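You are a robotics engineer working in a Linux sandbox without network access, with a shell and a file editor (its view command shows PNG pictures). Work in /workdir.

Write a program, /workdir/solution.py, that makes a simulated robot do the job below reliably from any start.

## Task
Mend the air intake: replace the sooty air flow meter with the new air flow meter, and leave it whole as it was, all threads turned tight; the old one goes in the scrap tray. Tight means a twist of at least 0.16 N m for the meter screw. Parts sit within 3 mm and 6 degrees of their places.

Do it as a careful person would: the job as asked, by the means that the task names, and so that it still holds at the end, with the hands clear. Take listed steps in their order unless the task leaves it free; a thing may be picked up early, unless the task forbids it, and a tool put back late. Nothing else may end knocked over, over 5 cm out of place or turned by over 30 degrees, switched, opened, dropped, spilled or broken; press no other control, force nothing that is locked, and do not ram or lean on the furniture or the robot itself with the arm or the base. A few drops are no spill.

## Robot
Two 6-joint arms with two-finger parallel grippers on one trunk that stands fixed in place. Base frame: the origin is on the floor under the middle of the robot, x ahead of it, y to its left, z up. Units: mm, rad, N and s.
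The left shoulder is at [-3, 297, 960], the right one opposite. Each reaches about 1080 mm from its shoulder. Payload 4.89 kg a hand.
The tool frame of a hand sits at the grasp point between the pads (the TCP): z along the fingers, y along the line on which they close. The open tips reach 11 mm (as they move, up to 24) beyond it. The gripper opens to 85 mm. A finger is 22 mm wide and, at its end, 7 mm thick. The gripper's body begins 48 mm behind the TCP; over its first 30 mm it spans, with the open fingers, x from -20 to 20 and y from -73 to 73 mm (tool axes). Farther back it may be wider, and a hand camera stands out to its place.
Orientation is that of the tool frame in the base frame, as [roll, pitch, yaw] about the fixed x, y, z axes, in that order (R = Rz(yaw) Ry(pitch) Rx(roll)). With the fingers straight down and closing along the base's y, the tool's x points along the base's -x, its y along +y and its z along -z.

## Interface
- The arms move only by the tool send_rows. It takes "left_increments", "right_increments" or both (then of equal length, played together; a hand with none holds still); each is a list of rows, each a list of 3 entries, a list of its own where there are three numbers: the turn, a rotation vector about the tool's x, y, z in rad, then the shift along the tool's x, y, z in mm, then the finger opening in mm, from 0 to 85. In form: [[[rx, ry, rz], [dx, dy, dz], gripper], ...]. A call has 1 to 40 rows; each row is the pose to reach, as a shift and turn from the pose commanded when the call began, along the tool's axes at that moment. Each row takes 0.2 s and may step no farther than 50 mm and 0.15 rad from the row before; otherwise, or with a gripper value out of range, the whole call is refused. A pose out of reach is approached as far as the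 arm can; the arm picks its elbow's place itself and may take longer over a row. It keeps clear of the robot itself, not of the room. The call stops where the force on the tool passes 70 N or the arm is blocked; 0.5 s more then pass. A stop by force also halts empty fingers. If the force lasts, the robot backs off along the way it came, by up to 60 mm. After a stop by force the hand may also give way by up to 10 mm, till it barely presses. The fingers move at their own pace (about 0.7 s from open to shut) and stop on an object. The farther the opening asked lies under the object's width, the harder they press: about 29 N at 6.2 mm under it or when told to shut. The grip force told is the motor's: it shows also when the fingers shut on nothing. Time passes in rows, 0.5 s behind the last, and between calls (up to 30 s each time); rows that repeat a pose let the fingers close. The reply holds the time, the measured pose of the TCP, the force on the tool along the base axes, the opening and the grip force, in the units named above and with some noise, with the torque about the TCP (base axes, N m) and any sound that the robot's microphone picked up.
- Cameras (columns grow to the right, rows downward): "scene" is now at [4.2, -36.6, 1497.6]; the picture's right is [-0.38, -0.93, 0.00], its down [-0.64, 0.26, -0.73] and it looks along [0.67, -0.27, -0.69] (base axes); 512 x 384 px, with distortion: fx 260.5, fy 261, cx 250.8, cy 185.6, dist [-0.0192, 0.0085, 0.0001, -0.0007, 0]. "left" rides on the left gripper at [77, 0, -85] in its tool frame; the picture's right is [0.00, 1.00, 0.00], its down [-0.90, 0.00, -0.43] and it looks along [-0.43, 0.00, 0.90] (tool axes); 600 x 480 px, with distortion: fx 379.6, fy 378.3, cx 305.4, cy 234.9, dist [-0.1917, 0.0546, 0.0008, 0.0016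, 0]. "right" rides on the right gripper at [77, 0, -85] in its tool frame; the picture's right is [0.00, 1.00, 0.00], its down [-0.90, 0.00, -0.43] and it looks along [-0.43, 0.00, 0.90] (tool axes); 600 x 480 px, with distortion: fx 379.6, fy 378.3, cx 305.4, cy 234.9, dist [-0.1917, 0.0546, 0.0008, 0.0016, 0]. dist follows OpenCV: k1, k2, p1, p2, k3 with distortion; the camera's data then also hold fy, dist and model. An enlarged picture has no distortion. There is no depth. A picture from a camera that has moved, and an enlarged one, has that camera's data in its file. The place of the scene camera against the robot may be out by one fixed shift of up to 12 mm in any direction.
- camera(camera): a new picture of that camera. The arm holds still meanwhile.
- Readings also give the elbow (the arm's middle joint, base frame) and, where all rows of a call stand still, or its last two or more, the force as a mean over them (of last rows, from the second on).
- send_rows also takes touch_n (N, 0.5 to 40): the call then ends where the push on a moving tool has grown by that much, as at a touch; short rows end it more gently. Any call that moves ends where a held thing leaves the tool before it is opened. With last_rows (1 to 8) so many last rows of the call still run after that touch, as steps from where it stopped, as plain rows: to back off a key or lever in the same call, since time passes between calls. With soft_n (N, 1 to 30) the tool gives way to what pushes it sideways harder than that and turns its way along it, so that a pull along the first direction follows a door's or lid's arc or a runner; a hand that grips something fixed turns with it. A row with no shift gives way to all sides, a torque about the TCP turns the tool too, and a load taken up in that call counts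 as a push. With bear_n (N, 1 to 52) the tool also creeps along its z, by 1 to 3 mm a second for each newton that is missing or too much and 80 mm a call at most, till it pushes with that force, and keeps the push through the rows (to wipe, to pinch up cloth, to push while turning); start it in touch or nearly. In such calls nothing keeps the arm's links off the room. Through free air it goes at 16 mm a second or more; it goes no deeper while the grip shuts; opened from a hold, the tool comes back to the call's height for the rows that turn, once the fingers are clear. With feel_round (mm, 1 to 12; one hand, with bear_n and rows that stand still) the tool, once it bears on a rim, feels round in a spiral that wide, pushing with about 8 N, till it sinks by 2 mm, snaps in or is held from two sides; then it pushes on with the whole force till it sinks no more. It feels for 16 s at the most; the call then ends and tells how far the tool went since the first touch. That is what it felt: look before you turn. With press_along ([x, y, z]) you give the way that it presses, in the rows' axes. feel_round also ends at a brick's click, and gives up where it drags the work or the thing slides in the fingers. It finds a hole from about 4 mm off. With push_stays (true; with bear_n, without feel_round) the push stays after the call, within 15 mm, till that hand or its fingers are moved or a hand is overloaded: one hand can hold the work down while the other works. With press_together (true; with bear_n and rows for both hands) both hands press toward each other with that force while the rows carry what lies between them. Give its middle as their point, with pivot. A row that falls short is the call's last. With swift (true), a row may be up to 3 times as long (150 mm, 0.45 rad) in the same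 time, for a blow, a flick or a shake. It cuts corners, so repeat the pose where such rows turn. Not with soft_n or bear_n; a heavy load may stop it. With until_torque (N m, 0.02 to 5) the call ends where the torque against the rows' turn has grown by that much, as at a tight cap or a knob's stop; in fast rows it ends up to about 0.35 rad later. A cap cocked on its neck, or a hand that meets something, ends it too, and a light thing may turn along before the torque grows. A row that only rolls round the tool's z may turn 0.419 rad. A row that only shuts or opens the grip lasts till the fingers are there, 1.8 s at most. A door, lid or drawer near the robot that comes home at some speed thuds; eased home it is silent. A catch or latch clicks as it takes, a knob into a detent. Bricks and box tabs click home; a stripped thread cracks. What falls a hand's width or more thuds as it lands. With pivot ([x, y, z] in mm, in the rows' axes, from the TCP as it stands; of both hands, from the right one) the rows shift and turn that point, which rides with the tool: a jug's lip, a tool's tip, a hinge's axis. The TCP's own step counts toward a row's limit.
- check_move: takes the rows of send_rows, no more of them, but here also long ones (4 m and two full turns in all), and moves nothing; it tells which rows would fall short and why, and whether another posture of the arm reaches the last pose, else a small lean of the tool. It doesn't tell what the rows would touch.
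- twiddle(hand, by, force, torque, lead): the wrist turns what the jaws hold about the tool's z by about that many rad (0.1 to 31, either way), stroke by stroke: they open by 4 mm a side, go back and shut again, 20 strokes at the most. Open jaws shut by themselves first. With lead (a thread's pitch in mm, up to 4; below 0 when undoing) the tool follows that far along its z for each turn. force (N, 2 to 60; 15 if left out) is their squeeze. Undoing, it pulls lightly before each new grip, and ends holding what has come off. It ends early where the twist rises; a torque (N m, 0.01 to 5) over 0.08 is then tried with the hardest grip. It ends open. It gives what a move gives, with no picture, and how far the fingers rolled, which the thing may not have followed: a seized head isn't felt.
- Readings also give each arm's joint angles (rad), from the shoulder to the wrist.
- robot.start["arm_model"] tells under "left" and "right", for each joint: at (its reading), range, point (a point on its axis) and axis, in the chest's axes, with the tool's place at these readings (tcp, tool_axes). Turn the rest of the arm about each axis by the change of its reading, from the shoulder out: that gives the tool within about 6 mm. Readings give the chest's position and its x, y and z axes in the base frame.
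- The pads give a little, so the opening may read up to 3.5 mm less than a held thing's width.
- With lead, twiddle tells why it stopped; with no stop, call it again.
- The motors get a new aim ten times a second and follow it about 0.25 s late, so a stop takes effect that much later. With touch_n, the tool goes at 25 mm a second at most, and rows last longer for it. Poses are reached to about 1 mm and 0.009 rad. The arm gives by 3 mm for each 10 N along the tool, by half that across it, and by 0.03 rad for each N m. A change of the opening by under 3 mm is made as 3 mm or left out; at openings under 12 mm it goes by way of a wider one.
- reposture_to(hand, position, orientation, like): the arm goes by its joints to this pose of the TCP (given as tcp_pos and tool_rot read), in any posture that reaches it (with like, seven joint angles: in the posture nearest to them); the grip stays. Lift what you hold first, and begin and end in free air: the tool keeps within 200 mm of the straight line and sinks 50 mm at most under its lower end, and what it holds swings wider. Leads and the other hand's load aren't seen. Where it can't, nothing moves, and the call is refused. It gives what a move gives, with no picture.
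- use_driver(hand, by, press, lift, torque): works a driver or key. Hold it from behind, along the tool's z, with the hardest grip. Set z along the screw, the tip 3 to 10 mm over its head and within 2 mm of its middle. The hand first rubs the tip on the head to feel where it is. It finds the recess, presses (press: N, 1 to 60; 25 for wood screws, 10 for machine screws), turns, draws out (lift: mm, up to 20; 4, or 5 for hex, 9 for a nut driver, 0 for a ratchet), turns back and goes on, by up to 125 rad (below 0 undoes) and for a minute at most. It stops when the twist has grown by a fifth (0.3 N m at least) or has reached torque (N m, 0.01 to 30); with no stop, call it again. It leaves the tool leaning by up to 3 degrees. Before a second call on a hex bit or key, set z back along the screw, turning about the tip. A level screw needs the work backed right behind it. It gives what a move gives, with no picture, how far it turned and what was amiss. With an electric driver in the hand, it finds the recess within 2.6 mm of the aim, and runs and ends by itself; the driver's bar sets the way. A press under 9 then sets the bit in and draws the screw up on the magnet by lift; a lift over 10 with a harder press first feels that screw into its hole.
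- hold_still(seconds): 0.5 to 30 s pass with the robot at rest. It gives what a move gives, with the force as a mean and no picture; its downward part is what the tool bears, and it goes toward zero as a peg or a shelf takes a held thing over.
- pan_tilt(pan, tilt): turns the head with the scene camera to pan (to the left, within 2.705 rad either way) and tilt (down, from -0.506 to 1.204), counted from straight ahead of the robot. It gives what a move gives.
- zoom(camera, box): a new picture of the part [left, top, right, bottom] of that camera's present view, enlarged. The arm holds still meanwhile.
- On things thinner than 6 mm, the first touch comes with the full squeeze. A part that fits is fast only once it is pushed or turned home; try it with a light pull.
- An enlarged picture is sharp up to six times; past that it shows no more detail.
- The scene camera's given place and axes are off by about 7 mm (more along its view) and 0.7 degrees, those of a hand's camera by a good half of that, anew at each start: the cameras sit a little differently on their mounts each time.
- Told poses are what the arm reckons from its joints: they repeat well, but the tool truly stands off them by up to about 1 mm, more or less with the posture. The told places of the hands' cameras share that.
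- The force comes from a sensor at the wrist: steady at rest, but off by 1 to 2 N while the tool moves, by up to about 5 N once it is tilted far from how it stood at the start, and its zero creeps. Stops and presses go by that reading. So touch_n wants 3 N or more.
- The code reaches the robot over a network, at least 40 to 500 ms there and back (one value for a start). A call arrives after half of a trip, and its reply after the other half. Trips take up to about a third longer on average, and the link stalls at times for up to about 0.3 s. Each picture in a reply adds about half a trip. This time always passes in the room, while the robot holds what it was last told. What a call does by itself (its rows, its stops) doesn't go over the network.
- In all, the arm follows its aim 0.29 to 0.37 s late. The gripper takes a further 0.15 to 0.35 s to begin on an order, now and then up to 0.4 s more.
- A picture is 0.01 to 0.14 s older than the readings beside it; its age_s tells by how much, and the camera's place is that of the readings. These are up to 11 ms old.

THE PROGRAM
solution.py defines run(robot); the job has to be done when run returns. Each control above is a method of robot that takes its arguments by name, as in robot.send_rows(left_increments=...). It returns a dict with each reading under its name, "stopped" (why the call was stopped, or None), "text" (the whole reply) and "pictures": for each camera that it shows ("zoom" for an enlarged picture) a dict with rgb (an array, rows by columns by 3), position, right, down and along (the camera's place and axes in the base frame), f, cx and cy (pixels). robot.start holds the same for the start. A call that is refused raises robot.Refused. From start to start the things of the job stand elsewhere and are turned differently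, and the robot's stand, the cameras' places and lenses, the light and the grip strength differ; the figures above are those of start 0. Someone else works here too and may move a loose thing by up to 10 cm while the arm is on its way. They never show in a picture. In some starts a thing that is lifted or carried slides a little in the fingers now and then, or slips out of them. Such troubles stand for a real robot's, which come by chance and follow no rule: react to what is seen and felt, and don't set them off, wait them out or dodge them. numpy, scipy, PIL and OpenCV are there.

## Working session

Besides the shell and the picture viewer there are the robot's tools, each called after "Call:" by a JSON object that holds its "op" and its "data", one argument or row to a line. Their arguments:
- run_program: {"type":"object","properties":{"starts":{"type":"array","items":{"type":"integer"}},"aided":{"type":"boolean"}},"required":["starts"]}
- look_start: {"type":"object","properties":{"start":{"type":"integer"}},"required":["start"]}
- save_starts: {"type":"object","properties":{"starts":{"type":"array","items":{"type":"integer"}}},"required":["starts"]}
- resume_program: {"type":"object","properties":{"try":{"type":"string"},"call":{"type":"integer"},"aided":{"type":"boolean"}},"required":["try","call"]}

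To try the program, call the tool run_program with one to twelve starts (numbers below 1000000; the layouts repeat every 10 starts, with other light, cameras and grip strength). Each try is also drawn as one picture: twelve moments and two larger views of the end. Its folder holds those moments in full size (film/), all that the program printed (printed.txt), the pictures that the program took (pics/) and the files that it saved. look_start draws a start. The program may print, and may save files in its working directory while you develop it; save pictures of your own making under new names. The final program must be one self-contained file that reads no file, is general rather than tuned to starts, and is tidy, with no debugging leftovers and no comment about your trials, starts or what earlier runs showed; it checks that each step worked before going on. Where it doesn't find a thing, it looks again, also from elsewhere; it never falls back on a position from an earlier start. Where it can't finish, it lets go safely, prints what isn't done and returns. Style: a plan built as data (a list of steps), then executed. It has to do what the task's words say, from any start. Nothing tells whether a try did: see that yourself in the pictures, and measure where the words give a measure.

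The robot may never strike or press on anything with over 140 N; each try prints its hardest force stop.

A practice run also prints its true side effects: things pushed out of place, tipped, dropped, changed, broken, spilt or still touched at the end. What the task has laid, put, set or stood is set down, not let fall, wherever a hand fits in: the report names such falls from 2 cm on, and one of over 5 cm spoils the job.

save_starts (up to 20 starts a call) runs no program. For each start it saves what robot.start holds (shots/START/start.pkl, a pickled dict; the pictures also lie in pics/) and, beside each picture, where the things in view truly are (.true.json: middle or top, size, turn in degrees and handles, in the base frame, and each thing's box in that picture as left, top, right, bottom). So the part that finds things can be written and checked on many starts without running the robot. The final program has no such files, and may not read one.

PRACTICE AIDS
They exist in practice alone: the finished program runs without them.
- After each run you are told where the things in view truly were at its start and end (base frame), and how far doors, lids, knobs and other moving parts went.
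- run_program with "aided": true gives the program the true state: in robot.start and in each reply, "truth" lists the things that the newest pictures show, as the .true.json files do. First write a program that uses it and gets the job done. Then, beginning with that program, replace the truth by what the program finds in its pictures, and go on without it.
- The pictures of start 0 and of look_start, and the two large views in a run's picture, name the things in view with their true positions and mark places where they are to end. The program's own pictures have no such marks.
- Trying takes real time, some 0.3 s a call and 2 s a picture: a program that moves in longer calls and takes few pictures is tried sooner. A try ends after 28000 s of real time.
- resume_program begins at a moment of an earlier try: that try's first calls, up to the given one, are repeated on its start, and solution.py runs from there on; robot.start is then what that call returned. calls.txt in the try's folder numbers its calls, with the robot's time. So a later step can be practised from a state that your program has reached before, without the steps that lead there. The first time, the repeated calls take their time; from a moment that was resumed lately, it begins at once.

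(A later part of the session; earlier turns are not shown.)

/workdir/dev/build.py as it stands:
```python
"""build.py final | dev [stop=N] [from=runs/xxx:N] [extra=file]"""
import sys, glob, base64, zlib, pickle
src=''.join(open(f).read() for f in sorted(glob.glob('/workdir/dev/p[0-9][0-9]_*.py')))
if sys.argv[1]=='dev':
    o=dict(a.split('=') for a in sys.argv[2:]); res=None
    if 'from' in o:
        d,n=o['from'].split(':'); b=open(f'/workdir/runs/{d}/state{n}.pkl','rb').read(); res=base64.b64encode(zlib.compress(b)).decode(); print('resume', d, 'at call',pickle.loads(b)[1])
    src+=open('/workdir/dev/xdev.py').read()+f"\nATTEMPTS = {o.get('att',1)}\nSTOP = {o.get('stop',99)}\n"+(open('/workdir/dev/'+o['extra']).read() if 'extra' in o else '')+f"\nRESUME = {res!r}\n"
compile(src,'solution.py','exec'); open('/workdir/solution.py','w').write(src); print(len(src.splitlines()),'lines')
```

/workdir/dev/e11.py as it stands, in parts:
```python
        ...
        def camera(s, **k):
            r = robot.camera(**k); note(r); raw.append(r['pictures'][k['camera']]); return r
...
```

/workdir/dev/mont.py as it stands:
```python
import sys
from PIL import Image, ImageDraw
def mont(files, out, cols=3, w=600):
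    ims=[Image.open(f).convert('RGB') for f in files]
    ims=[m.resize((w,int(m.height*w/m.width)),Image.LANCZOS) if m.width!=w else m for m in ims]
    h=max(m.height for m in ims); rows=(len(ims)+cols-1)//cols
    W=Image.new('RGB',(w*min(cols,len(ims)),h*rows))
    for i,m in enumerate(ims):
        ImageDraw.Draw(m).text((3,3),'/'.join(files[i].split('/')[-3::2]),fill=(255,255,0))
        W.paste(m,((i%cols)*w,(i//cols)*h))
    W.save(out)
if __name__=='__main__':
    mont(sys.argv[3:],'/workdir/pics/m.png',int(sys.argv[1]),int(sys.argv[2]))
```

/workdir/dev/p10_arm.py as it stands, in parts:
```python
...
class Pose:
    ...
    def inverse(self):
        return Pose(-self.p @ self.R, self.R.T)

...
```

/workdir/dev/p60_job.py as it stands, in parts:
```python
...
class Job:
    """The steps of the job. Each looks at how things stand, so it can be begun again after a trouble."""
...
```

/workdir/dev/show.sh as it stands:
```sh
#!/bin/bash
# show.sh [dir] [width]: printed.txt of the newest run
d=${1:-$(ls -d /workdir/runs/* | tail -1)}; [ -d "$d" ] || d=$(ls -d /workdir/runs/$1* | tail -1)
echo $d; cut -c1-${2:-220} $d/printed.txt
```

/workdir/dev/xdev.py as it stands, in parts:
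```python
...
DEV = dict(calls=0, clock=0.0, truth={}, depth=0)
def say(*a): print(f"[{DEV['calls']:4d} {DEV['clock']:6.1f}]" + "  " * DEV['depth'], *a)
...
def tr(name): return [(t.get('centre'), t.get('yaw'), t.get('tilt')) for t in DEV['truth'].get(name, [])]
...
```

View /workdir/runs/033_start50/film.png

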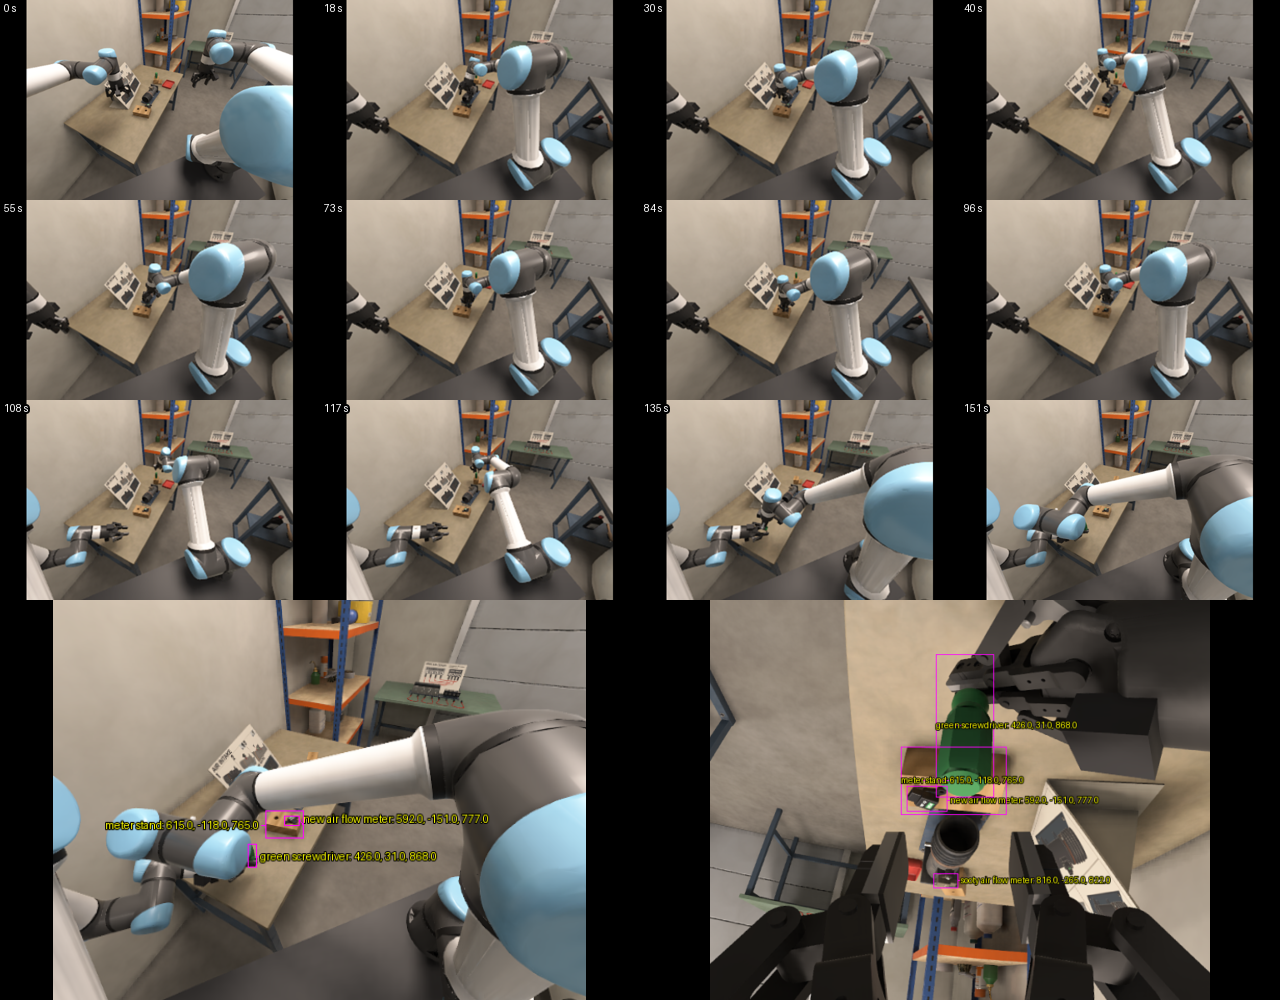

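```bash
cd /workdir; dev/show.sh 032_start58 230 | grep -n -A32 "==== 7" | cut -c1-230; for s in 53 59; do dev/show.sh 032_start$s 230 | grep -E "stroke|====|tighten|inspect_driver|RAISED|see_screw" | sed -e 's/stroke \[\[[^]]*\], //' | cut -c1-190; done
```

```text
48:[  67  167.2] ==== 7 undo the first screw
49-[  72  178.6] find_near [driver] -> P([524.99 166.27 805.05] y-3.2 t0.2)  
50-[  72  178.6]      shares [0.82]
51-[  72  178.6] choose_grasp  -> G(w27.0 z[ 0. -0. -1.] y[0. 1. 0.])  
52-[  74  181.8]   still_there [driver] -> True  
53-[  74  181.8]        shares [0.82]
54-[  75  185.8]   feel [P([525.28 165.95 909.62] y176.8 t179.8), 6.00, 5.00] -> -0.62 r p=[525.1 165.6 909. ] f=[0.6 0.1 1.4] m=[-0.02  0.09  0.  ] w=41.0 q5=0.77 
55-[  76  187.6]   grip [0.00] -> 27.30 r p=[525.3 165.8 909.3] f=[1.5 0.1 1.6] m=[0.33 0.09 0.02] w=27.3 q5=0.77 
56-[  76  187.6] take [driver, G(w27.0 z[ 0. -0. -1.] y[0. 1. 0.])] -> None  
57-[  77  189.6] grip [40.00] -> 40.20 l p=[524.9 173.9 844.8] f=[ 3.1  1.5 -2. ] m=[-0.28  0.16 -0.4 ] w=40.2 q5=-2.08 
58-[  78  193.3] feel [P([525.25 165.85 974.42] y176.8 t179.7), 15.00, 5.00] -> 0.72 r p=[525.2 165.8 973.7] f=[-0.2  0.4 -0.1] m=[-0.05 -0.02 -0.02] w=27.3 q5=0.77 
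59-[  81  195.9] inspect_driver [] -> [P([  0.89   0.59 104.26] y179.7 t179.5), 0.95]  
60-[  84  209.0] stroke [[ 798.75 -247.95  846.12], -4.71, 12] -> 13.85 r p=[ 799.  -247.3  949.4] f=[-0.8 -2.6 11.3] m=[-0.23  0.11  0.01] w=26.9 q5=-2.35 
61-[  86  217.7] stroke [[ 798.75 -247.95  846.12], -4.71, 12] -> 17.14 r p=[ 798.3 -247.1  952.7] f=[-1.9 -1.4 10.5] m=[-0.18  0.13 -0.01] w=26.9 q5=-2.36 
62-[  88  226.5] stroke [[ 798.75 -247.95  846.12], -4.71, 12] -> 18.44 r p=[ 798.  -247.3  954. ] f=[-1.2  0.   9.3] m=[-0.04  0.36 -0.01] w=26.9 q5=-2.35 
63-[  90  235.2] stroke [[ 798.75 -247.95  846.12], -4.71, 12] -> 19.14 r p=[ 798.1 -246.9  954.7] f=[-1.9 -0.6  9.6] m=[ 0.03  0.2  -0.02] w=26.9 q5=-2.35 
64-[  92  243.9] stroke [[ 798.75 -247.95  846.12], -4.71, 12] -> 18.84 r p=[ 798.4 -246.5  954.4] f=[-1.1  0.2  9. ] m=[-0.04  0.16 -0.02] w=26.9 q5=-2.36 
65-[  94  252.9] stroke [[ 798.75 -247.95  846.12], -4.71, 12] -> 19.44 r p=[ 798.5 -246.4  955. ] f=[-1.1 -0.8  8.5] m=[ 0.    0.24 -0.02] w=26.9 q5=-2.35 
66-[  96  261.5] stroke [[ 798.75 -247.95  846.12], -4.71, 12] -> 19.94 r p=[ 798.  -246.9  955.5] f=[-3.1 -0.6  8.7] m=[-0.01  0.3  -0.01] w=26.9 q5=-2.36 
67-[  98  270.3] stroke [[ 798.75 -247.95  846.12], -4.71, 12] -> 20.74 r p=[ 798.1 -247.   956.3] f=[-1.8 -0.6  8.6] m=[ 0.01  0.05 -0.03] w=26.9 q5=-2.36 
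68-[ 100  279.1] stroke [[ 798.75 -247.95  846.12], -4.71, 12] -> 22.44 r p=[ 798.6 -247.1  958. ] f=[ 0.6 -0.3  9.4] m=[-0.03 -0.12  0.  ] w=26.9 q5=-2.35 
69-[ 102  287.9] stroke [[ 798.75 -247.95  846.12], -4.71, 12] -> 18.84 r p=[ 800.  -248.4  954.4] f=[ 1.8 -2.4  6.4] m=[ 0.06 -0.05 -0.92] w=30.4 q5=-2.33 
70-[ 105  294.2] feel [P([ 799.82 -247.7   984.35] y-45.2 t179.9), 22.00, 3.00] -> 3.36 r p=[ 798.5 -247.4  981. ] f=[ 0.6  0.1 -0.9] m=[-0.01  0.09  0.  ] w=30.4 q5=-2.30 
71-undo the first screw: the driver came off the screw
72-[ 106  296.7] recover [] -> None  
73-[ 108  301.0] inspect_driver RAISED the driver is not to be seen in the fingers
74-undo the first screw: the driver is not to be seen in the fingers
75-[ 109  304.0] recover [] -> None  
76-[ 111  305.4] inspect_driver RAISED the driver is not to be seen in the fingers
77-undo the first screw: the driver is not to be seen in the fingers
78-[ 112  308.5] recover [] -> None  
79-[ 114  309.8] inspect_driver RAISED the driver is not to be seen in the fingers
80-undo the first screw: the driver is not to be seen in the fingers
[   0    0.0] ==== 0 look over the bench
[   4    3.6] ==== 1 calibrate the hand's camera
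[  18   28.9] ==== 2 find the old meter in the intake
[  22   38.3]   see_screw [P([ 849.67 -232.77  835.78] y-42.1 t0.0), 0, 20.00] -> [ 834.28 -211.49  847.04]  
[  26   45.2]   see_screw [P([ 849.67 -232.77  835.78] y-42.1 t0.0), 1, 20.00] -> [ 857.51 -257.37  845.6 ]  
[  27   45.2] ==== 3 stand the new meter in the meter stand
[  62  130.8] ==== 4 choose where to pass the driver
[  62  130.8] ==== 5 bring the left hand there
[  64  137.7] ==== 6 fetch the driver
[  80  172.8] ==== 7 undo the first screw
[  94  197.6] inspect_driver [] -> [P([  1.14   0.36 104.83] y119.9 t179.5), 0.99]  
[  97  208.4] -4.71, 12] -> 11.59 r p=[ 833.9 -210.7  948.8] f=[-0.3 -0.3 10.7] m=[-0.1   0.15  0.01] w=26.9 q5=-2.35 
[  99  216.7] -4.71, 12] -> 12.00 r p=[ 833.8 -210.6  949.2] f=[-1.6 -0.1  8.7] m=[-0.04  0.12  0.  ] w=26.9 q5=-2.36 
[ 101  224.9] -4.71, 12] -> 12.89 r p=[ 833.5 -211.1  950.1] f=[ 0.  -0.2  8.6] m=[-0.11  0.03  0.03] w=26.9 q5=-2.36 
[ 103  233.2] -4.71, 12] -> 13.20 r p=[ 834.2 -210.3  950.4] f=[-1.2 -0.7 10.8] m=[-0.03  0.08  0.01] w=26.9 q5=-2.35 
[ 105  241.3] -4.71, 12] -> 13.70 r p=[ 833.8 -210.8  950.9] f=[-1.6 -0.2  9. ] m=[-0.03  0.16  0.01] w=26.9 q5=-2.36 
[ 107  249.4] -4.71, 12] -> 14.31 r p=[ 833.2 -210.6  951.5] f=[ 0.  -1.1 10.5] m=[-0.14  0.07  0.01] w=26.9 q5=-2.36 
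[ 109  258.0] -4.71, 12] -> 15.00 r p=[ 833.3 -211.3  952.2] f=[-1.  -0.6 10.1] m=[-0.02  0.18  0.01] w=26.9 q5=-2.36 
[ 111  266.1] -4.71, 12] -> 15.59 r p=[ 834.3 -210.7  952.8] f=[-0.6 -0.2  9.3] m=[0.02 0.12 0.02] w=26.9 q5=-2.35 
[ 113  274.3] -4.71, 12] -> 15.51 r p=[ 833.4 -210.3  952.7] f=[-1.  -0.7 10. ] m=[-0.09  0.12  0.02] w=26.9 q5=-2.35 
[ 114  277.1] ==== 8 undo the second screw
[ 117  280.8] inspect_driver [] -> [P([  0.71  -0.06 106.24] y120.0 t177.9), 0.80]  
[ 120  296.0] -4.71, 12] -> 9.78 r p=[ 857.2 -256.5  948.4] f=[-2.5  0.1  8.8] m=[-0.03  0.14  0.  ] w=26.9 q5=-2.35 
[ 122  304.3] -4.71, 12] -> 10.68 r p=[ 856.6 -256.9  949.3] f=[-0.3 -0.9  9.3] m=[-0.01 -0.04  0.01] w=26.9 q5=-2.36 
[ 124  312.5] -4.71, 12] -> 11.18 r p=[ 857.3 -256.6  949.8] f=[-1.3 -0.2  9.2] m=[0.   0.15 0.  ] w=26.9 q5=-2.35 
[ 126  320.8] -4.71, 12] -> 11.88 r p=[ 856.7 -257.5  950.5] f=[-1.8 -0.2  9.9] m=[0.01 0.07 0.02] w=26.9 q5=-2.37 
[ 128  328.9] -4.71, 12] -> 12.28 r p=[ 857.  -256.9  950.9] f=[-2.  -0.2  9.1] m=[0.01 0.09 0.  ] w=26.9 q5=-2.35 
[ 130  337.1] -4.71, 12] -> 12.88 r p=[ 857.2 -256.5  951.5] f=[-1.3 -0.4  9.5] m=[ 0.03  0.12 -0.02] w=26.9 q5=-2.35 
[ 132  345.3] -4.71, 12] -> 13.68 r p=[ 856.9 -257.2  952.3] f=[-1.3 -0.7  9.1] m=[ 0.01  0.17 -0.01] w=26.9 q5=-2.36 
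[ 134  353.4] -4.71, 12] -> 14.18 r p=[ 857.2 -257.5  952.8] f=[-1.3 -0.3  9.3] m=[ 0.01  0.08 -0.01] w=26.9 q5=-2.36 
[ 136  361.7] -4.71, 12] -> 14.38 r p=[ 858.  -256.7  953. ] f=[-0.4 -0.3  9.5] m=[ 0.   -0.04  0.01] w=26.9 q5=-2.35 
[ 137  364.5] ==== 9 move the first screw to the new meter
[ 154  398.9] see_screw [P([ 848.37 -232.67  835.78] y-45.1 t0.0), 0] -> [ 833.85 -211.06  851.13]  
[ 171  433.3] see_screw [P([633.46 -85.63 790.78] y119.4 t0.0), 0] -> [ 641.16 -109.58  806.  ]  
[ 171  433.3] ==== 10 move the second screw to the new meter
[ 180  451.1] see_screw [P([ 848.37 -232.67  835.78] y-45.1 t0.0), 1] -> [ 857.66 -257.14  849.87]  
[ 195  488.3] see_screw [P([633.32 -85.52 790.78] y119.9 t0.0), 1] -> [630.73 -59.1  805.19]  
[ 195  488.3] ==== 11 lay the old meter in the scrap tray
[ 210  524.5] ==== 12 push the new meter home
[ 233  578.2] see_screw [P([ 848.37 -232.67  835.78] y-45.1 t0.0), 0] -> [ 834.05 -211.38  849.63]  
[ 237  586.9] see_screw [P([ 848.37 -232.67  835.78] y-45.1 t0.0), 1] -> [ 857.64 -257.33  850.74]  
[ 237  586.9] ==== 13 drive the first screw tight
[ 251  614.9] inspect_driver [] -> [P([  1.32   1.18 104.05] y59.7 t179.7), 0.96]  
[ 254  626.1] 4.71, 14] -> 15.40 r p=[ 832.2 -211.9  951.8] f=[0.1 1.1 9. ] m=[ 0.01 -0.13 -0.01] w=27.2 q5=2.36 
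[ 256  634.3] 4.71, 14] -> 14.97 r p=[ 833.4 -211.6  951.4] f=[-2.4  0.1 10.1] m=[-0.07  0.11 -0.02] w=27.2 q5=2.35 
[ 258  642.4] 4.71, 14] -> 14.39 r p=[ 832.8 -211.5  950.8] f=[-0.2 -0.3  8.5] m=[-0.06 -0.19  0.  ] w=27.2 q5=2.36 
[ 260  650.6] 4.71, 14] -> 13.79 r p=[ 832.4 -211.6  950.2] f=[-0.7 -0.1 11.4] m=[-0.06 -0.04  0.  ] w=27.2 q5=2.35 
[ 262  658.9] 4.71, 14] -> 12.98 r p=[ 833.3 -211.9  949.4] f=[-0.2 -0.7  9.8] m=[-0.11 -0.11  0.  ] w=27.2 q5=2.35 
[ 264  667.0] 4.71, 14] -> 12.39 r p=[ 832.7 -211.8  948.8] f=[ 0.8 -0.5  8.5] m=[-0.08 -0.19 -0.01] w=27.2 q5=2.35 
[ 266  679.4] 4.71, 35] -> 11.98 r p=[ 833.  -211.2  948.4] f=[ 0.1 -0.8  9.6] m=[-0.09 -0.07  0.  ] w=26.9 q5=2.37 
[ 268  692.1] 4.71, 35] -> 11.09 r p=[ 832.8 -212.3  947.5] f=[-0.8 -0.7 10.5] m=[0.02 0.   0.  ] w=26.9 q5=2.35 
[ 270  698.5] 4.71, 35] -> 11.38 r p=[ 835.1 -210.5  947.8] f=[ 0.  -0.1  0.8] m=[-0.01 -0.07  0.01] w=26.9 q5=-1.44 
[ 276  708.0] tighten [] -> True r p=[ 835.4 -210.6  947.7] f=[-1.  -0.2  9.2] m=[-0.04  0.07  0.3 ] w=26.9 q5=-1.24 
[ 278  712.2] ==== 14 drive the second screw tight
[ 281  715.8] inspect_driver [] -> [P([  1.43   0.21 104.04] y59.7 t179.7), 0.74]  
[ 284  726.1] 4.71, 14] -> 15.28 r p=[ 856.7 -257.8  951.7] f=[-2.3  0.   9.4] m=[-0.03  0.1   0.  ] w=26.9 q5=2.35 
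[ 286  734.3] 4.71, 14] -> 14.89 r p=[ 856.7 -258.5  951.3] f=[-1.8  1.   8.2] m=[0.01 0.13 0.01] w=26.9 q5=2.35 
[ 288  742.5] 4.71, 14] -> 14.28 r p=[ 856.5 -257.6  950.7] f=[-1.4  1.2  8. ] m=[ 0.1   0.09 -0.01] w=26.9 q5=2.36 
[ 290  750.8] 4.71, 14] -> 13.49 r p=[ 856.3 -257.6  949.9] f=[-0.5 -0.2 10.1] m=[-0.06 -0.03  0.  ] w=26.9 q5=2.36 
[ 292  758.9] 4.71, 14] -> 13.08 r p=[ 856.9 -258.1  949.5] f=[-1.3 -0.4  9.5] m=[-0.06  0.04  0.  ] w=26.9 q5=2.35 
[ 294  767.1] 4.71, 14] -> 12.39 r p=[ 856.6 -258.7  948.8] f=[-1.7  0.4 10.3] m=[-0.03  0.12  0.  ] w=26.9 q5=2.35 
[ 296  779.5] 4.71, 35] -> 11.89 r p=[ 856.  -257.6  948.3] f=[ 0.  -0.4 10.4] m=[-0.02 -0.05  0.01] w=26.9 q5=2.37 
[ 298  792.0] 4.71, 35] -> 11.07 r p=[ 857.  -257.8  947.5] f=[-1.7 -0.4  9.2] m=[ 0.01  0.05 -0.01] w=26.9 q5=2.35 
[ 300  798.3] 4.71, 35] -> 11.08 r p=[ 857.2 -257.   947.5] f=[0.1 0.4 0.5] m=[-0.02 -0.03  0.  ] w=26.9 q5=-1.56 
[ 306  807.8] tighten [] -> False r p=[ 857.3 -256.9  947.4] f=[-1.8 -0.1 10.3] m=[0.01 0.07 0.05] w=26.9 q5=-1.35 
[ 308  812.9] 4.71, 35] -> 10.98 r p=[ 857.9 -256.   947.4] f=[ 0.2  0.5 -0.1] m=[ 0.09 -0.1   0.02] w=27.9 q5=-1.31 
[ 311  817.7] tighten [] -> True r p=[ 857.8 -256.   947.4] f=[-1.3  1.1 10.4] m=[0.16 0.06 0.64] w=27.9 q5=-1.22 
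[ 313  821.8] ==== 15 stand the driver in its rack
[ 364  943.7] ==== 16 take the hands clear
[   0    0.0] ==== 0 look over the bench
[   4    3.5] ==== 1 calibrate the hand's camera
[  18   26.9] ==== 2 find the old meter in the intake
[  22   36.1]   see_screw [P([ 811.1  -270.32  835.24] y-45.0 t0.0), 0, 20.00] -> [ 798.87 -247.93  845.72]  
[  26   42.8]   see_screw [P([ 811.1  -270.32  835.24] y-45.0 t0.0), 1, 20.00] -> [ 822.17 -294.03  843.24]  
[  27   42.8] ==== 3 stand the new meter in the meter stand
[  49   89.9] ==== 4 choose where to pass the driver
[  49   89.9] ==== 5 bring the left hand there
[  51   97.6] ==== 6 fetch the driver
[  67  133.2] ==== 7 undo the first screw
[  81  157.6] inspect_driver [] -> [P([  1.28   0.53 105.41] y119.9 t178.5), 0.97]  
[  84  168.3] -4.71, 12] -> 10.16 r p=[ 798.5 -247.5  947.4] f=[ 1.  -0.6  9.6] m=[-0.23  0.04 -0.01] w=26.9 q5=-2.35 
[  86  176.3] -4.71, 12] -> 11.06 r p=[ 798.5 -247.7  948.3] f=[ 1.  -0.1  7.3] m=[-0.15 -0.08 -0.02] w=26.9 q5=-2.36 
[  88  184.3] -4.71, 12] -> 11.47 r p=[ 798.1 -247.2  948.7] f=[-0.4  0.3  9.5] m=[-0.18  0.02  0.  ] w=26.9 q5=-2.35 
[  90  192.3] -4.71, 12] -> 12.16 r p=[ 798.3 -247.4  949.4] f=[-1.5  0.3 10.6] m=[-0.06  0.07  0.02] w=26.9 q5=-2.36 
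[  92  200.4] -4.71, 12] -> 12.76 r p=[ 798.1 -247.3  950. ] f=[-0.9 -0.9 10.1] m=[-0.31  0.02 -0.01] w=26.9 q5=-2.35 
[  94  208.4] -4.71, 12] -> 13.15 r p=[ 798.4 -247.8  950.4] f=[-1.4 -1.4  8.8] m=[-0.25  0.17  0.  ] w=26.9 q5=-2.36 
[  96  216.4] -4.71, 12] -> 13.67 r p=[ 797.9 -246.8  950.9] f=[-1.  -2.3  7.7] m=[-0.34 -0.03  0.  ] w=26.9 q5=-2.35 
[  98  224.4] -4.71, 12] -> 14.26 r p=[ 798.2 -247.4  951.5] f=[-1.6 -1.1  9.3] m=[-0.34  0.14  0.01] w=26.9 q5=-2.36 
[ 100  232.3] -4.71, 12] -> 14.36 r p=[ 799.  -246.9  951.6] f=[-1.6 -0.6  8.2] m=[-0.17  0.13  0.  ] w=26.9 q5=-2.36 
[ 101  235.1] ==== 8 undo the second screw
[ 104  238.7] inspect_driver [] -> [P([  1.13   0.21 105.48] y119.9 t177.4), 0.62]  
[ 107  253.6] -4.71, 12] -> 9.89 r p=[ 821.5 -293.4  947.2] f=[-2.5  0.7 10.4] m=[-0.16  0.01 -0.02] w=26.9 q5=-2.35 
[ 109  261.6] -4.71, 12] -> 10.58 r p=[ 822.2 -294.   947.9] f=[-1.9 -0.4 10.4] m=[-0.21  0.18 -0.01] w=26.9 q5=-2.36 
[ 111  269.6] -4.71, 12] -> 10.99 r p=[ 821.6 -293.4  948.3] f=[-1.5  0.3 10.5] m=[-0.1   0.17 -0.01] w=26.9 q5=-2.35 
[ 113  277.8] -4.71, 12] -> 11.89 r p=[ 821.3 -293.2  949.2] f=[-0.8 -0.1  9.6] m=[-0.18  0.03  0.01] w=26.9 q5=-2.35 
[ 115  285.8] -4.71, 12] -> 12.19 r p=[ 821.7 -293.3  949.5] f=[-0.9 -0.2  9.8] m=[-0.12  0.17 -0.01] w=26.9 q5=-2.36 
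[ 117  293.7] -4.71, 12] -> 12.59 r p=[ 822.  -293.1  949.9] f=[-1.3 -0.4  8.3] m=[-0.19  0.13  0.02] w=26.9 q5=-2.35 
[ 119  301.7] -4.71, 12] -> 13.28 r p=[ 822.1 -293.5  950.6] f=[-1.   0.3  9.3] m=[-0.12  0.14 -0.02] w=26.9 q5=-2.36 
[ 121  309.7] -4.71, 12] -> 13.99 r p=[ 821.9 -293.4  951.3] f=[-1.2  0.5  9.3] m=[-0.07  0.16 -0.02] w=26.9 q5=-2.35 
[ 123  317.7] -4.71, 12] -> 14.08 r p=[ 821.6 -293.3  951.4] f=[-0.4  0.1  9.5] m=[-0.1   0.02  0.01] w=26.9 q5=-2.35 
[ 124  320.4] ==== 9 move the first screw to the new meter
[ 141  353.7] see_screw [P([ 813.   -269.22  835.24] y-45.1 t0.0), 0] -> [ 798.7  -247.52  849.48]  
[ 158  387.2] see_screw [P([ 600.14 -135.11  790.24] y-164.8 t0.0), 0] -> [ 624.61 -133.1   804.76]  
[ 158  387.2] ==== 10 move the second screw to the new meter
[ 167  404.8] see_screw [P([ 813.   -269.22  835.24] y-45.1 t0.0), 1] -> [ 822.22 -293.77  849.88]  
[ 184  442.7] see_screw [P([ 598.8  -135.11  790.24] y-162.2 t0.0), 1] -> [ 572.18 -131.52  805.56]  
[ 184  442.7] ==== 11 lay the old meter in the scrap tray
[ 199  470.8] ==== 12 push the new meter home
[ 218  515.4] see_screw [P([ 813.   -269.22  835.24] y-45.1 t0.0), 0] -> [ 798.59 -247.66  851.16]  
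[ 222  522.1] see_screw [P([ 813.   -269.22  835.24] y-45.1 t0.0), 1] -> [ 822.02 -293.89  850.75]  
[ 222  522.1] ==== 13 drive the first screw tight
[ 236  546.0] inspect_driver [] -> [P([  0.94   0.61 106.11] y59.9 t178.8), 0.94]  
[ 239  557.0] 4.71, 14] -> 13.96 r p=[ 797.8 -247.8  951.9] f=[1.8 1.8 9.2] m=[ 0.01 -0.28  0.01] w=27.2 q5=2.36 
[ 241  565.0] 4.71, 14] -> 13.25 r p=[ 798.3 -247.5  951.2] f=[ 0.7 -1.6  9.5] m=[-0.23 -0.07 -0.01] w=27.2 q5=2.36 
[ 243  573.0] 4.71, 14] -> 12.75 r p=[ 798.4 -247.9  950.7] f=[ 0.1 -0.3  9.3] m=[-0.09 -0.04  0.01] w=26.9 q5=2.36 
[ 245  585.3] 4.71, 35] -> 12.05 r p=[ 798.1 -248.3  950. ] f=[-0.9  0.1 10.4] m=[-0.16 -0.13  0.02] w=26.9 q5=2.35 
[ 247  597.5] 4.71, 35] -> 11.25 r p=[ 798.  -247.9  949.2] f=[-1.2  0.   8.7] m=[-0.07  0.04 -0.01] w=26.9 q5=2.36 
[ 249  609.7] 4.71, 35] -> 10.76 r p=[ 797.7 -248.1  948.7] f=[-0.8  0.2  9.7] m=[-0.14 -0.04 -0.01] w=26.9 q5=2.36 
[ 251  622.0] 4.71, 35] -> 10.25 r p=[ 798.1 -248.2  948.2] f=[-1.1  0.2 10.2] m=[-0.09  0.12 -0.02] w=26.9 q5=2.35 
[ 253  634.2] 4.71, 35] -> 9.56 r p=[ 798.2 -247.8  947.5] f=[-0.6 -0.2  9.7] m=[-0.09 -0.01  0.01] w=26.9 q5=2.36 
[ 255  640.1] 4.71, 35] -> 9.26 r p=[ 799.5 -247.3  947.2] f=[-0.1  0.9  1. ] m=[-0.11 -0.06  0.  ] w=26.9 q5=-1.74 
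[ 261  649.2] tighten [] -> True r p=[ 799.4 -247.1  947.2] f=[-1.   0.5  8.6] m=[-0.12  0.09  0.25] w=26.9 q5=-1.52 
[ 263  653.2] ==== 14 drive the second screw tight
[ 266  656.8] inspect_driver [] -> [P([  1.19   0.46 104.94] y60.2 t178.9), 0.61]  
[ 269  666.6] 4.71, 14] -> 14.73 r p=[ 820.9 -294.6  951.5] f=[ 0.8  0.2 10. ] m=[-0.16 -0.06  0.02] w=26.9 q5=2.35 
[ 271  674.6] 4.71, 14] -> 14.12 r p=[ 821.6 -294.4  950.9] f=[-1.2  0.2  8.6] m=[-0.06  0.11 -0.02] w=26.9 q5=2.36 
[ 273  682.7] 4.71, 14] -> 13.42 r p=[ 821.2 -294.3  950.2] f=[-0.9  0.2  8.9] m=[-0.07 -0.05  0.  ] w=26.9 q5=2.36 
[ 275  690.7] 4.71, 14] -> 12.92 r p=[ 821.2 -294.6  949.7] f=[0.7 0.1 9. ] m=[-0.2  -0.11  0.01] w=26.9 q5=2.35 
[ 277  698.7] 4.71, 14] -> 12.42 r p=[ 821.7 -294.7  949.2] f=[-0.1  0.7  8.4] m=[-0.1   0.15  0.02] w=26.9 q5=2.36 
[ 279  711.0] 4.71, 35] -> 11.63 r p=[ 821.  -294.6  948.4] f=[-0.9  0.8  9.7] m=[-0.08  0.21  0.  ] w=26.9 q5=2.35 
[ 281  723.2] 4.71, 35] -> 11.22 r p=[ 821.  -294.3  948. ] f=[-1.4  1.   9.9] m=[-0.16  0.16  0.01] w=26.9 q5=2.36 
[ 283  735.5] 4.71, 35] -> 10.62 r p=[ 821.1 -294.2  947.4] f=[-0.1 -0.1  9.2] m=[-0.08  0.02  0.01] w=26.9 q5=2.36 
[ 285  742.0] 4.71, 35] -> 10.02 r p=[ 822.2 -293.5  946.8] f=[0.3 0.4 1.1] m=[-0.13  0.1   0.01] w=26.9 q5=-1.35 
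[ 292  752.5] tighten [] -> True r p=[ 822.9 -293.2  947.1] f=[-1.2  0.7  9.8] m=[-0.17  0.1   0.58] w=26.9 q5=-1.10 
[ 294  756.6] ==== 15 stand the driver in its rack
[ 322  820.0] ==== 16 take the hands clear
```

```bash
cd /workdir; ls runs/032_start58/pics | tail -12; ls runs/032_start58; sed -n 78,112p runs/032_start58/calls.txt; cd runs/032_start58/pics; python3 /workdir/dev/mont.py 3 420 $(ls *.png | tail -6)
```

```text
096_zoom.json
096_zoom.png
103_zoom.json
103_zoom.png
104_zoom.json
104_zoom.png
138_zoom.json
138_zoom.png
141_zoom.json
141_zoom.png
145_zoom.json
145_zoom.png
calls.txt
film
film.png
pics
printed.txt
solution.py
state0.pkl
state1.pkl
state2.pkl
state3.pkl
state4.pkl
state5.pkl
state6.pkl
state7.pkl
78 193.3 s send_rows
79 195.9 s send_rows
80 196.3 s zoom
81 197.0 s zoom
82 202.4 s send_rows
83 204.2 s send_rows
84 209.0 s send_rows
85 212.9 s send_rows
86 217.7 s send_rows
87 221.6 s send_rows
88 226.5 s send_rows
89 230.3 s send_rows
90 235.2 s send_rows
91 239.1 s send_rows
92 243.9 s send_rows
93 248.0 s send_rows
94 252.9 s send_rows
95 256.7 s send_rows
96 261.5 s send_rows
97 265.5 s send_rows
98 270.3 s send_rows
99 274.2 s send_rows
100 279.1 s send_rows
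101 283.0 s send_rows
102 287.9 s send_rows
103 289.5 s send_rows
104 291.1 s send_rows
105 294.2 s send_rows
106 296.7 s hold_still
107 301.0 s send_rows
108 301.4 s zoom
109 304.0 s hold_still
110 305.4 s send_rows
111 305.8 s zoom
112 308.5 s hold_still
```

View /workdir/pics/m.png

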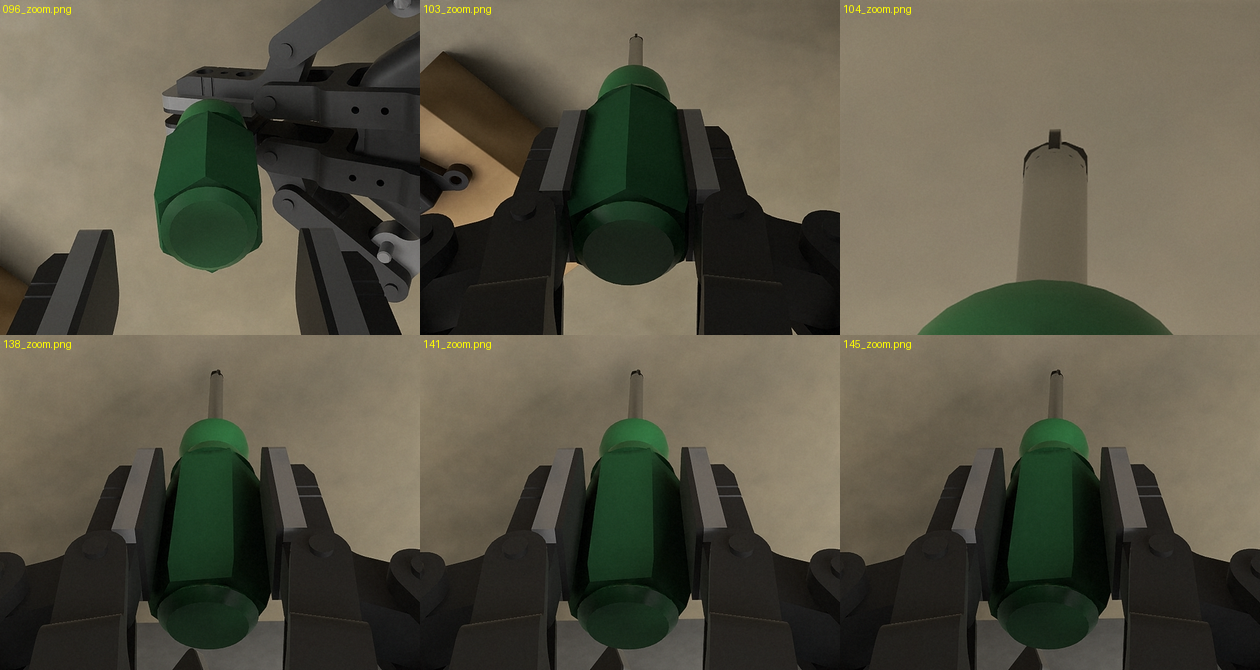

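```bash
cd /workdir/dev; cat > x5.py <<'EOF'
def report(j, tag):
    r = j.right.robot.camera(camera='right')
    a = j.right
    for t in DEV['truth'].get('green screwdriver', []):
        say(tag, 'driver in tool', a.tool.inverse()(t['centre']), {k: v for k, v in t.items() if k not in ('name', 'box', 'centre', 'size')})
    say(tag, 'screws', tr('meter screw'))
_stroke = Job.stroke
def stroke2(j, *a, **k):
    report(j, 'before'); r = _stroke(j, *a, **k); report(j, 'after '); return r
Job.stroke = stroke2
EOF
python3 build.py dev from=032_start58:7 stop=8 extra=x5.py
```

```text
resume 032_start58 at call 67
2278 lines
```

Call:
{"op": "resume_program", "data": {
  "try": "032_start58",
  "call": 67,
  "aided": true
}}

```text
start 58: the program ran to its end; ended at 315 s after 60 calls; force stops 0; side effects: meter driver is still touched; picture: runs/034_start58/film.png
truly, at the start (base frame, mm): new air flow meter middle [627.0, 10.0, 776.0], turned 152.0 degrees; meter screw middle [799.0, -248.0, 837.0], turned -45.0 degrees; sooty air flow meter middle [816.0, -265.0, 822.0], turned -45.0 degrees; scrap tray top [1005.0, -469.0, 744.0], turned -43.0 degrees; meter stand middle [655.0, -33.0, 765.0], turned -50.0 degrees
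truly, at the end (base frame, mm): new air flow meter middle [624.0, -59.0, 777.0], turned 120.0 degrees; meter screw middle [799.0, -247.0, 842.0], turned 48.0 degrees; meter screw middle [822.0, -294.0, 837.0], turned -45.0 degrees; sooty air flow meter middle [816.0, -265.0, 822.0], turned -45.0 degrees; scrap tray top [1005.0, -469.0, 744.0], turned -43.0 degrees; green screwdriver middle [798.0, -247.0, 935.0], turned 138.0 degrees; meter stand middle [655.0, -33.0, 765.0], turned -50.0 degrees; tool stand middle [995.0, -264.0, 770.0], turned -40.0 degrees; scrap tray middle [1005.0, -469.0, 752.0], turned -43.0 degrees; leaflet middle [1123.0, -62.0, 873.0], turned -43.0 degrees
.0, -294.0, 837.0], -45.0, 0)]
[ 124  305.2] before driver in tool [ 0.08 -0.58 46.4 ] {'yaw': -131.0, 'tilt': 0, 'foot_top_z': [851.0, 977.0]}
[ 124  305.2] before screws [([799.0, -247.0, 842.0], 138.0, 0), ([822.0, -294.0, 837.0], -45.0, 0)]
[ 125  310.6] stroke [[ 798.75 -247.95  846.12], -4.71, 12] -> 20.80 r p=[ 798.  -247.1  956.8] f=[ 0.1 -0.1 10.5] m=[-0.07  0.2   0.  ] w=26.9 q5=-2.36 
[ 126  310.6] after  driver in tool [-0.25  0.14 46.8 ] {'yaw': 138.0, 'tilt': 1, 'foot_top_z': [847.0, 973.0]}
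[ 126  310.6] after  screws [([799.0, -247.0, 842.0], 48.0, 0), ([822.0, -294.0, 837.0], -45.0, 0)]
[ 127  314.4] feel [P([ 798.07 -247.16  983.65] y-41.6 t179.9), 22.00, 3.00] -> 1.75 r p=[ 797.8 -247.6  981.9] f=[ 0.8  0.2 -1. ] m=[-0.03  0.11  0.  ] w=26.9 q5=-2.36 
[ 127  314.4] end
....................................................................................................................................................................................................................................................................................................................................................................................................................................................................................................................................................................................................................................................................................................................................................................................................................................................................................................................................................................................................................................................................................................................................................................................................................................................................................................................................................................................................................................................................................................................................................................................................................................................................................................................................................................
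```

```bash
cd /workdir; dev/show.sh "" 260 | grep -v screws | tail -45
```

```text
[  72  178.7] choose_grasp  -> G(w27.0 z[ 0. -0. -1.] y[0. 1. 0.])  
[  74  181.8]   still_there [driver] -> True  
[  74  181.8]        shares [0.82]
[  75  186.1]   feel [P([524.99 166.17 909.52] y176.4 t179.9), 6.00, 5.00] -> -0.73 r p=[525.3 166.2 908.8] f=[ 0.9 -0.9  1.1] m=[0.13 0.13 0.02] w=41.0 q5=0.78 
[  76  188.0]   grip [0.00] -> 27.70 r p=[525.2 166.2 909.1] f=[ 0.2 -0.1  1.8] m=[-0.2   0.13 -0.01] w=27.7 q5=0.78 
[  76  188.0] take [driver, G(w27.0 z[ 0. -0. -1.] y[0. 1. 0.])] -> None  
[  77  189.9] grip [40.00] -> 40.20 l p=[524.9 174.4 844.7] f=[ 2.7  1.4 -1.8] m=[-0.26  0.14 -0.35] w=40.2 q5=-2.08 
[  78  193.6] feel [P([525.1  166.18 974.28] y176.5 t179.9), 15.00, 5.00] -> -0.22 r p=[525.1 166.4 974.5] f=[ 0.6 -0.2 -0.5] m=[ 0.03  0.09 -0.02] w=27.7 q5=0.78 
[  81  196.2] inspect_driver [] -> [P([  0.98   0.33 104.7 ] y179.8 t179.4), 0.98]  
[  84  204.4] before driver in tool [ 1.24 -0.3  42.  ] {'yaw': -131.0, 'tilt': 0, 'foot_top_z': [850.0, 976.0]}
[  85  210.0] stroke [[ 798.75 -247.95  846.12], -4.71, 12] -> 11.40 r p=[ 798.6 -247.4  947.4] f=[0.5 0.3 9.7] m=[-0.14 -0.13  0.01] w=26.9 q5=-2.35 
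[  86  210.0] after  driver in tool [-0.18 -0.59 41.4 ] {'yaw': 138.0, 'tilt': 0, 'foot_top_z': [843.0, 969.0]}
[  88  214.7] before driver in tool [ 0.74 -0.51 43.9 ] {'yaw': -132.0, 'tilt': 1, 'foot_top_z': [844.0, 970.0]}
[  89  220.1] stroke [[ 798.75 -247.95  846.12], -4.71, 12] -> 14.00 r p=[ 798.1 -247.2  950. ] f=[-0.7 -0.2 10. ] m=[-0.02  0.24 -0.01] w=26.9 q5=-2.36 
[  90  220.1] after  driver in tool [-0.3  -0.11 44.  ] {'yaw': 138.0, 'tilt': 1, 'foot_top_z': [843.0, 970.0]}
[  92  224.7] before driver in tool [ 0.3 -0.2 43.5] {'yaw': -132.0, 'tilt': 1, 'foot_top_z': [847.0, 973.0]}
[  93  230.2] stroke [[ 798.75 -247.95  846.12], -4.71, 12] -> 14.40 r p=[ 798.7 -246.9  950.4] f=[-1.6 -0.4  7.8] m=[ 0.02  0.19 -0.01] w=26.9 q5=-2.35 
[  94  230.2] after  driver in tool [ 0.38 -0.46 43.4 ] {'yaw': 138.0, 'tilt': 1, 'foot_top_z': [844.0, 970.0]}
[  96  234.7] before driver in tool [ 0.6   0.39 42.9 ] {'yaw': -131.0, 'tilt': 1, 'foot_top_z': [847.0, 974.0]}
[  97  240.2] stroke [[ 798.75 -247.95  846.12], -4.71, 12] -> 15.20 r p=[ 798.1 -247.1  951.2] f=[-1.3 -0.2 10.4] m=[-0.04  0.19  0.  ] w=26.9 q5=-2.36 
[  98  240.2] after  driver in tool [ 0.43 -0.83 43.2 ] {'yaw': 138.0, 'tilt': 1, 'foot_top_z': [844.0, 971.0]}
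[ 100  244.6] before driver in tool [ 0.18  0.02 43.8 ] {'yaw': -131.0, 'tilt': 1, 'foot_top_z': [848.0, 975.0]}
[ 101  250.0] stroke [[ 798.75 -247.95  846.12], -4.71, 12] -> 15.59 r p=[ 798.7 -247.5  951.6] f=[-1.5  0.  10.3] m=[-0.01  0.28 -0.01] w=26.9 q5=-2.36 
[ 102  250.0] after  driver in tool [ 0.11 -0.64 43.6 ] {'yaw': 138.0, 'tilt': 0, 'foot_top_z': [845.0, 971.0]}
[ 104  254.6] before driver in tool [ 0.39 -0.34 43.6 ] {'yaw': -132.0, 'tilt': 0, 'foot_top_z': [849.0, 975.0]}
[ 105  260.0] stroke [[ 798.75 -247.95  846.12], -4.71, 12] -> 16.30 r p=[ 798.6 -246.9  952.3] f=[-0.3 -0.6  9.3] m=[ 0.01  0.17 -0.01] w=26.9 q5=-2.35 
[ 106  260.0] after  driver in tool [ 0.28 -0.48 43.3 ] {'yaw': 138.0, 'tilt': 1, 'foot_top_z': [846.0, 972.0]}
[ 108  264.8] before driver in tool [ 1.07 -0.2  44.1 ] {'yaw': -131.0, 'tilt': 1, 'foot_top_z': [849.0, 975.0]}
[ 109  270.3] stroke [[ 798.75 -247.95  846.12], -4.71, 12] -> 16.80 r p=[ 798.8 -247.2  952.8] f=[-2.2 -0.1  9.9] m=[-0.02  0.05 -0.02] w=26.9 q5=-2.36 
[ 110  270.3] after  driver in tool [ 0.1  -0.57 43.8 ] {'yaw': 138.0, 'tilt': 1, 'foot_top_z': [846.0, 973.0]}
[ 112  274.8] before driver in tool [ 1.04  0.06 43.2 ] {'yaw': -132.0, 'tilt': 0, 'foot_top_z': [850.0, 976.0]}
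[ 113  280.3] stroke [[ 798.75 -247.95  846.12], -4.71, 12] -> 17.31 r p=[ 798.2 -246.8  953.3] f=[-0.5  0.2  7.5] m=[-0.09  0.12 -0.01] w=26.9 q5=-2.35 
[ 114  280.3] after  driver in tool [ 0.47 -0.67 43.3 ] {'yaw': 138.0, 'tilt': 1, 'foot_top_z': [847.0, 973.0]}
[ 116  284.9] before driver in tool [ 0.31 -0.43 47.1 ] {'yaw': -131.0, 'tilt': 0, 'foot_top_z': [848.0, 974.0]}
[ 117  290.3] stroke [[ 798.75 -247.95  846.12], -4.71, 12] -> 20.50 r p=[ 798.1 -247.1  956.5] f=[ 0.7 -0.5  7.9] m=[0.  0.1 0. ] w=26.9 q5=-2.37 
[ 118  290.3] after  driver in tool [-0.37  0.01 46.5 ] {'yaw': 139.0, 'tilt': 1, 'foot_top_z': [847.0, 973.0]}
[ 120  295.0] before driver in tool [ 0.3  -0.54 46.2 ] {'yaw': -132.0, 'tilt': 0, 'foot_top_z': [851.0, 977.0]}
[ 121  300.7] stroke [[ 798.75 -247.95  846.12], -4.71, 12] -> 20.80 r p=[ 799.2 -246.9  956.8] f=[-1.1 -0.9  8.5] m=[-0.22  0.19  0.  ] w=26.9 q5=-2.35 
[ 122  300.7] after  driver in tool [-0.17 -0.01 46.8 ] {'yaw': 138.0, 'tilt': 1, 'foot_top_z': [847.0, 973.0]}
[ 124  305.2] before driver in tool [ 0.08 -0.58 46.4 ] {'yaw': -131.0, 'tilt': 0, 'foot_top_z': [851.0, 977.0]}
[ 125  310.6] stroke [[ 798.75 -247.95  846.12], -4.71, 12] -> 20.80 r p=[ 798.  -247.1  956.8] f=[ 0.1 -0.1 10.5] m=[-0.07  0.2   0.  ] w=26.9 q5=-2.36 
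[ 126  310.6] after  driver in tool [-0.25  0.14 46.8 ] {'yaw': 138.0, 'tilt': 1, 'foot_top_z': [847.0, 973.0]}
[ 127  314.4] feel [P([ 798.07 -247.16  983.65] y-41.6 t179.9), 22.00, 3.00] -> 1.75 r p=[ 797.8 -247.6  981.9] f=[ 0.8  0.2 -1. ] m=[-0.03  0.11  0.  ] w=26.9 q5=-2.36 
[ 127  314.4] end
....................................................................................................................................................................................................................................................................
```

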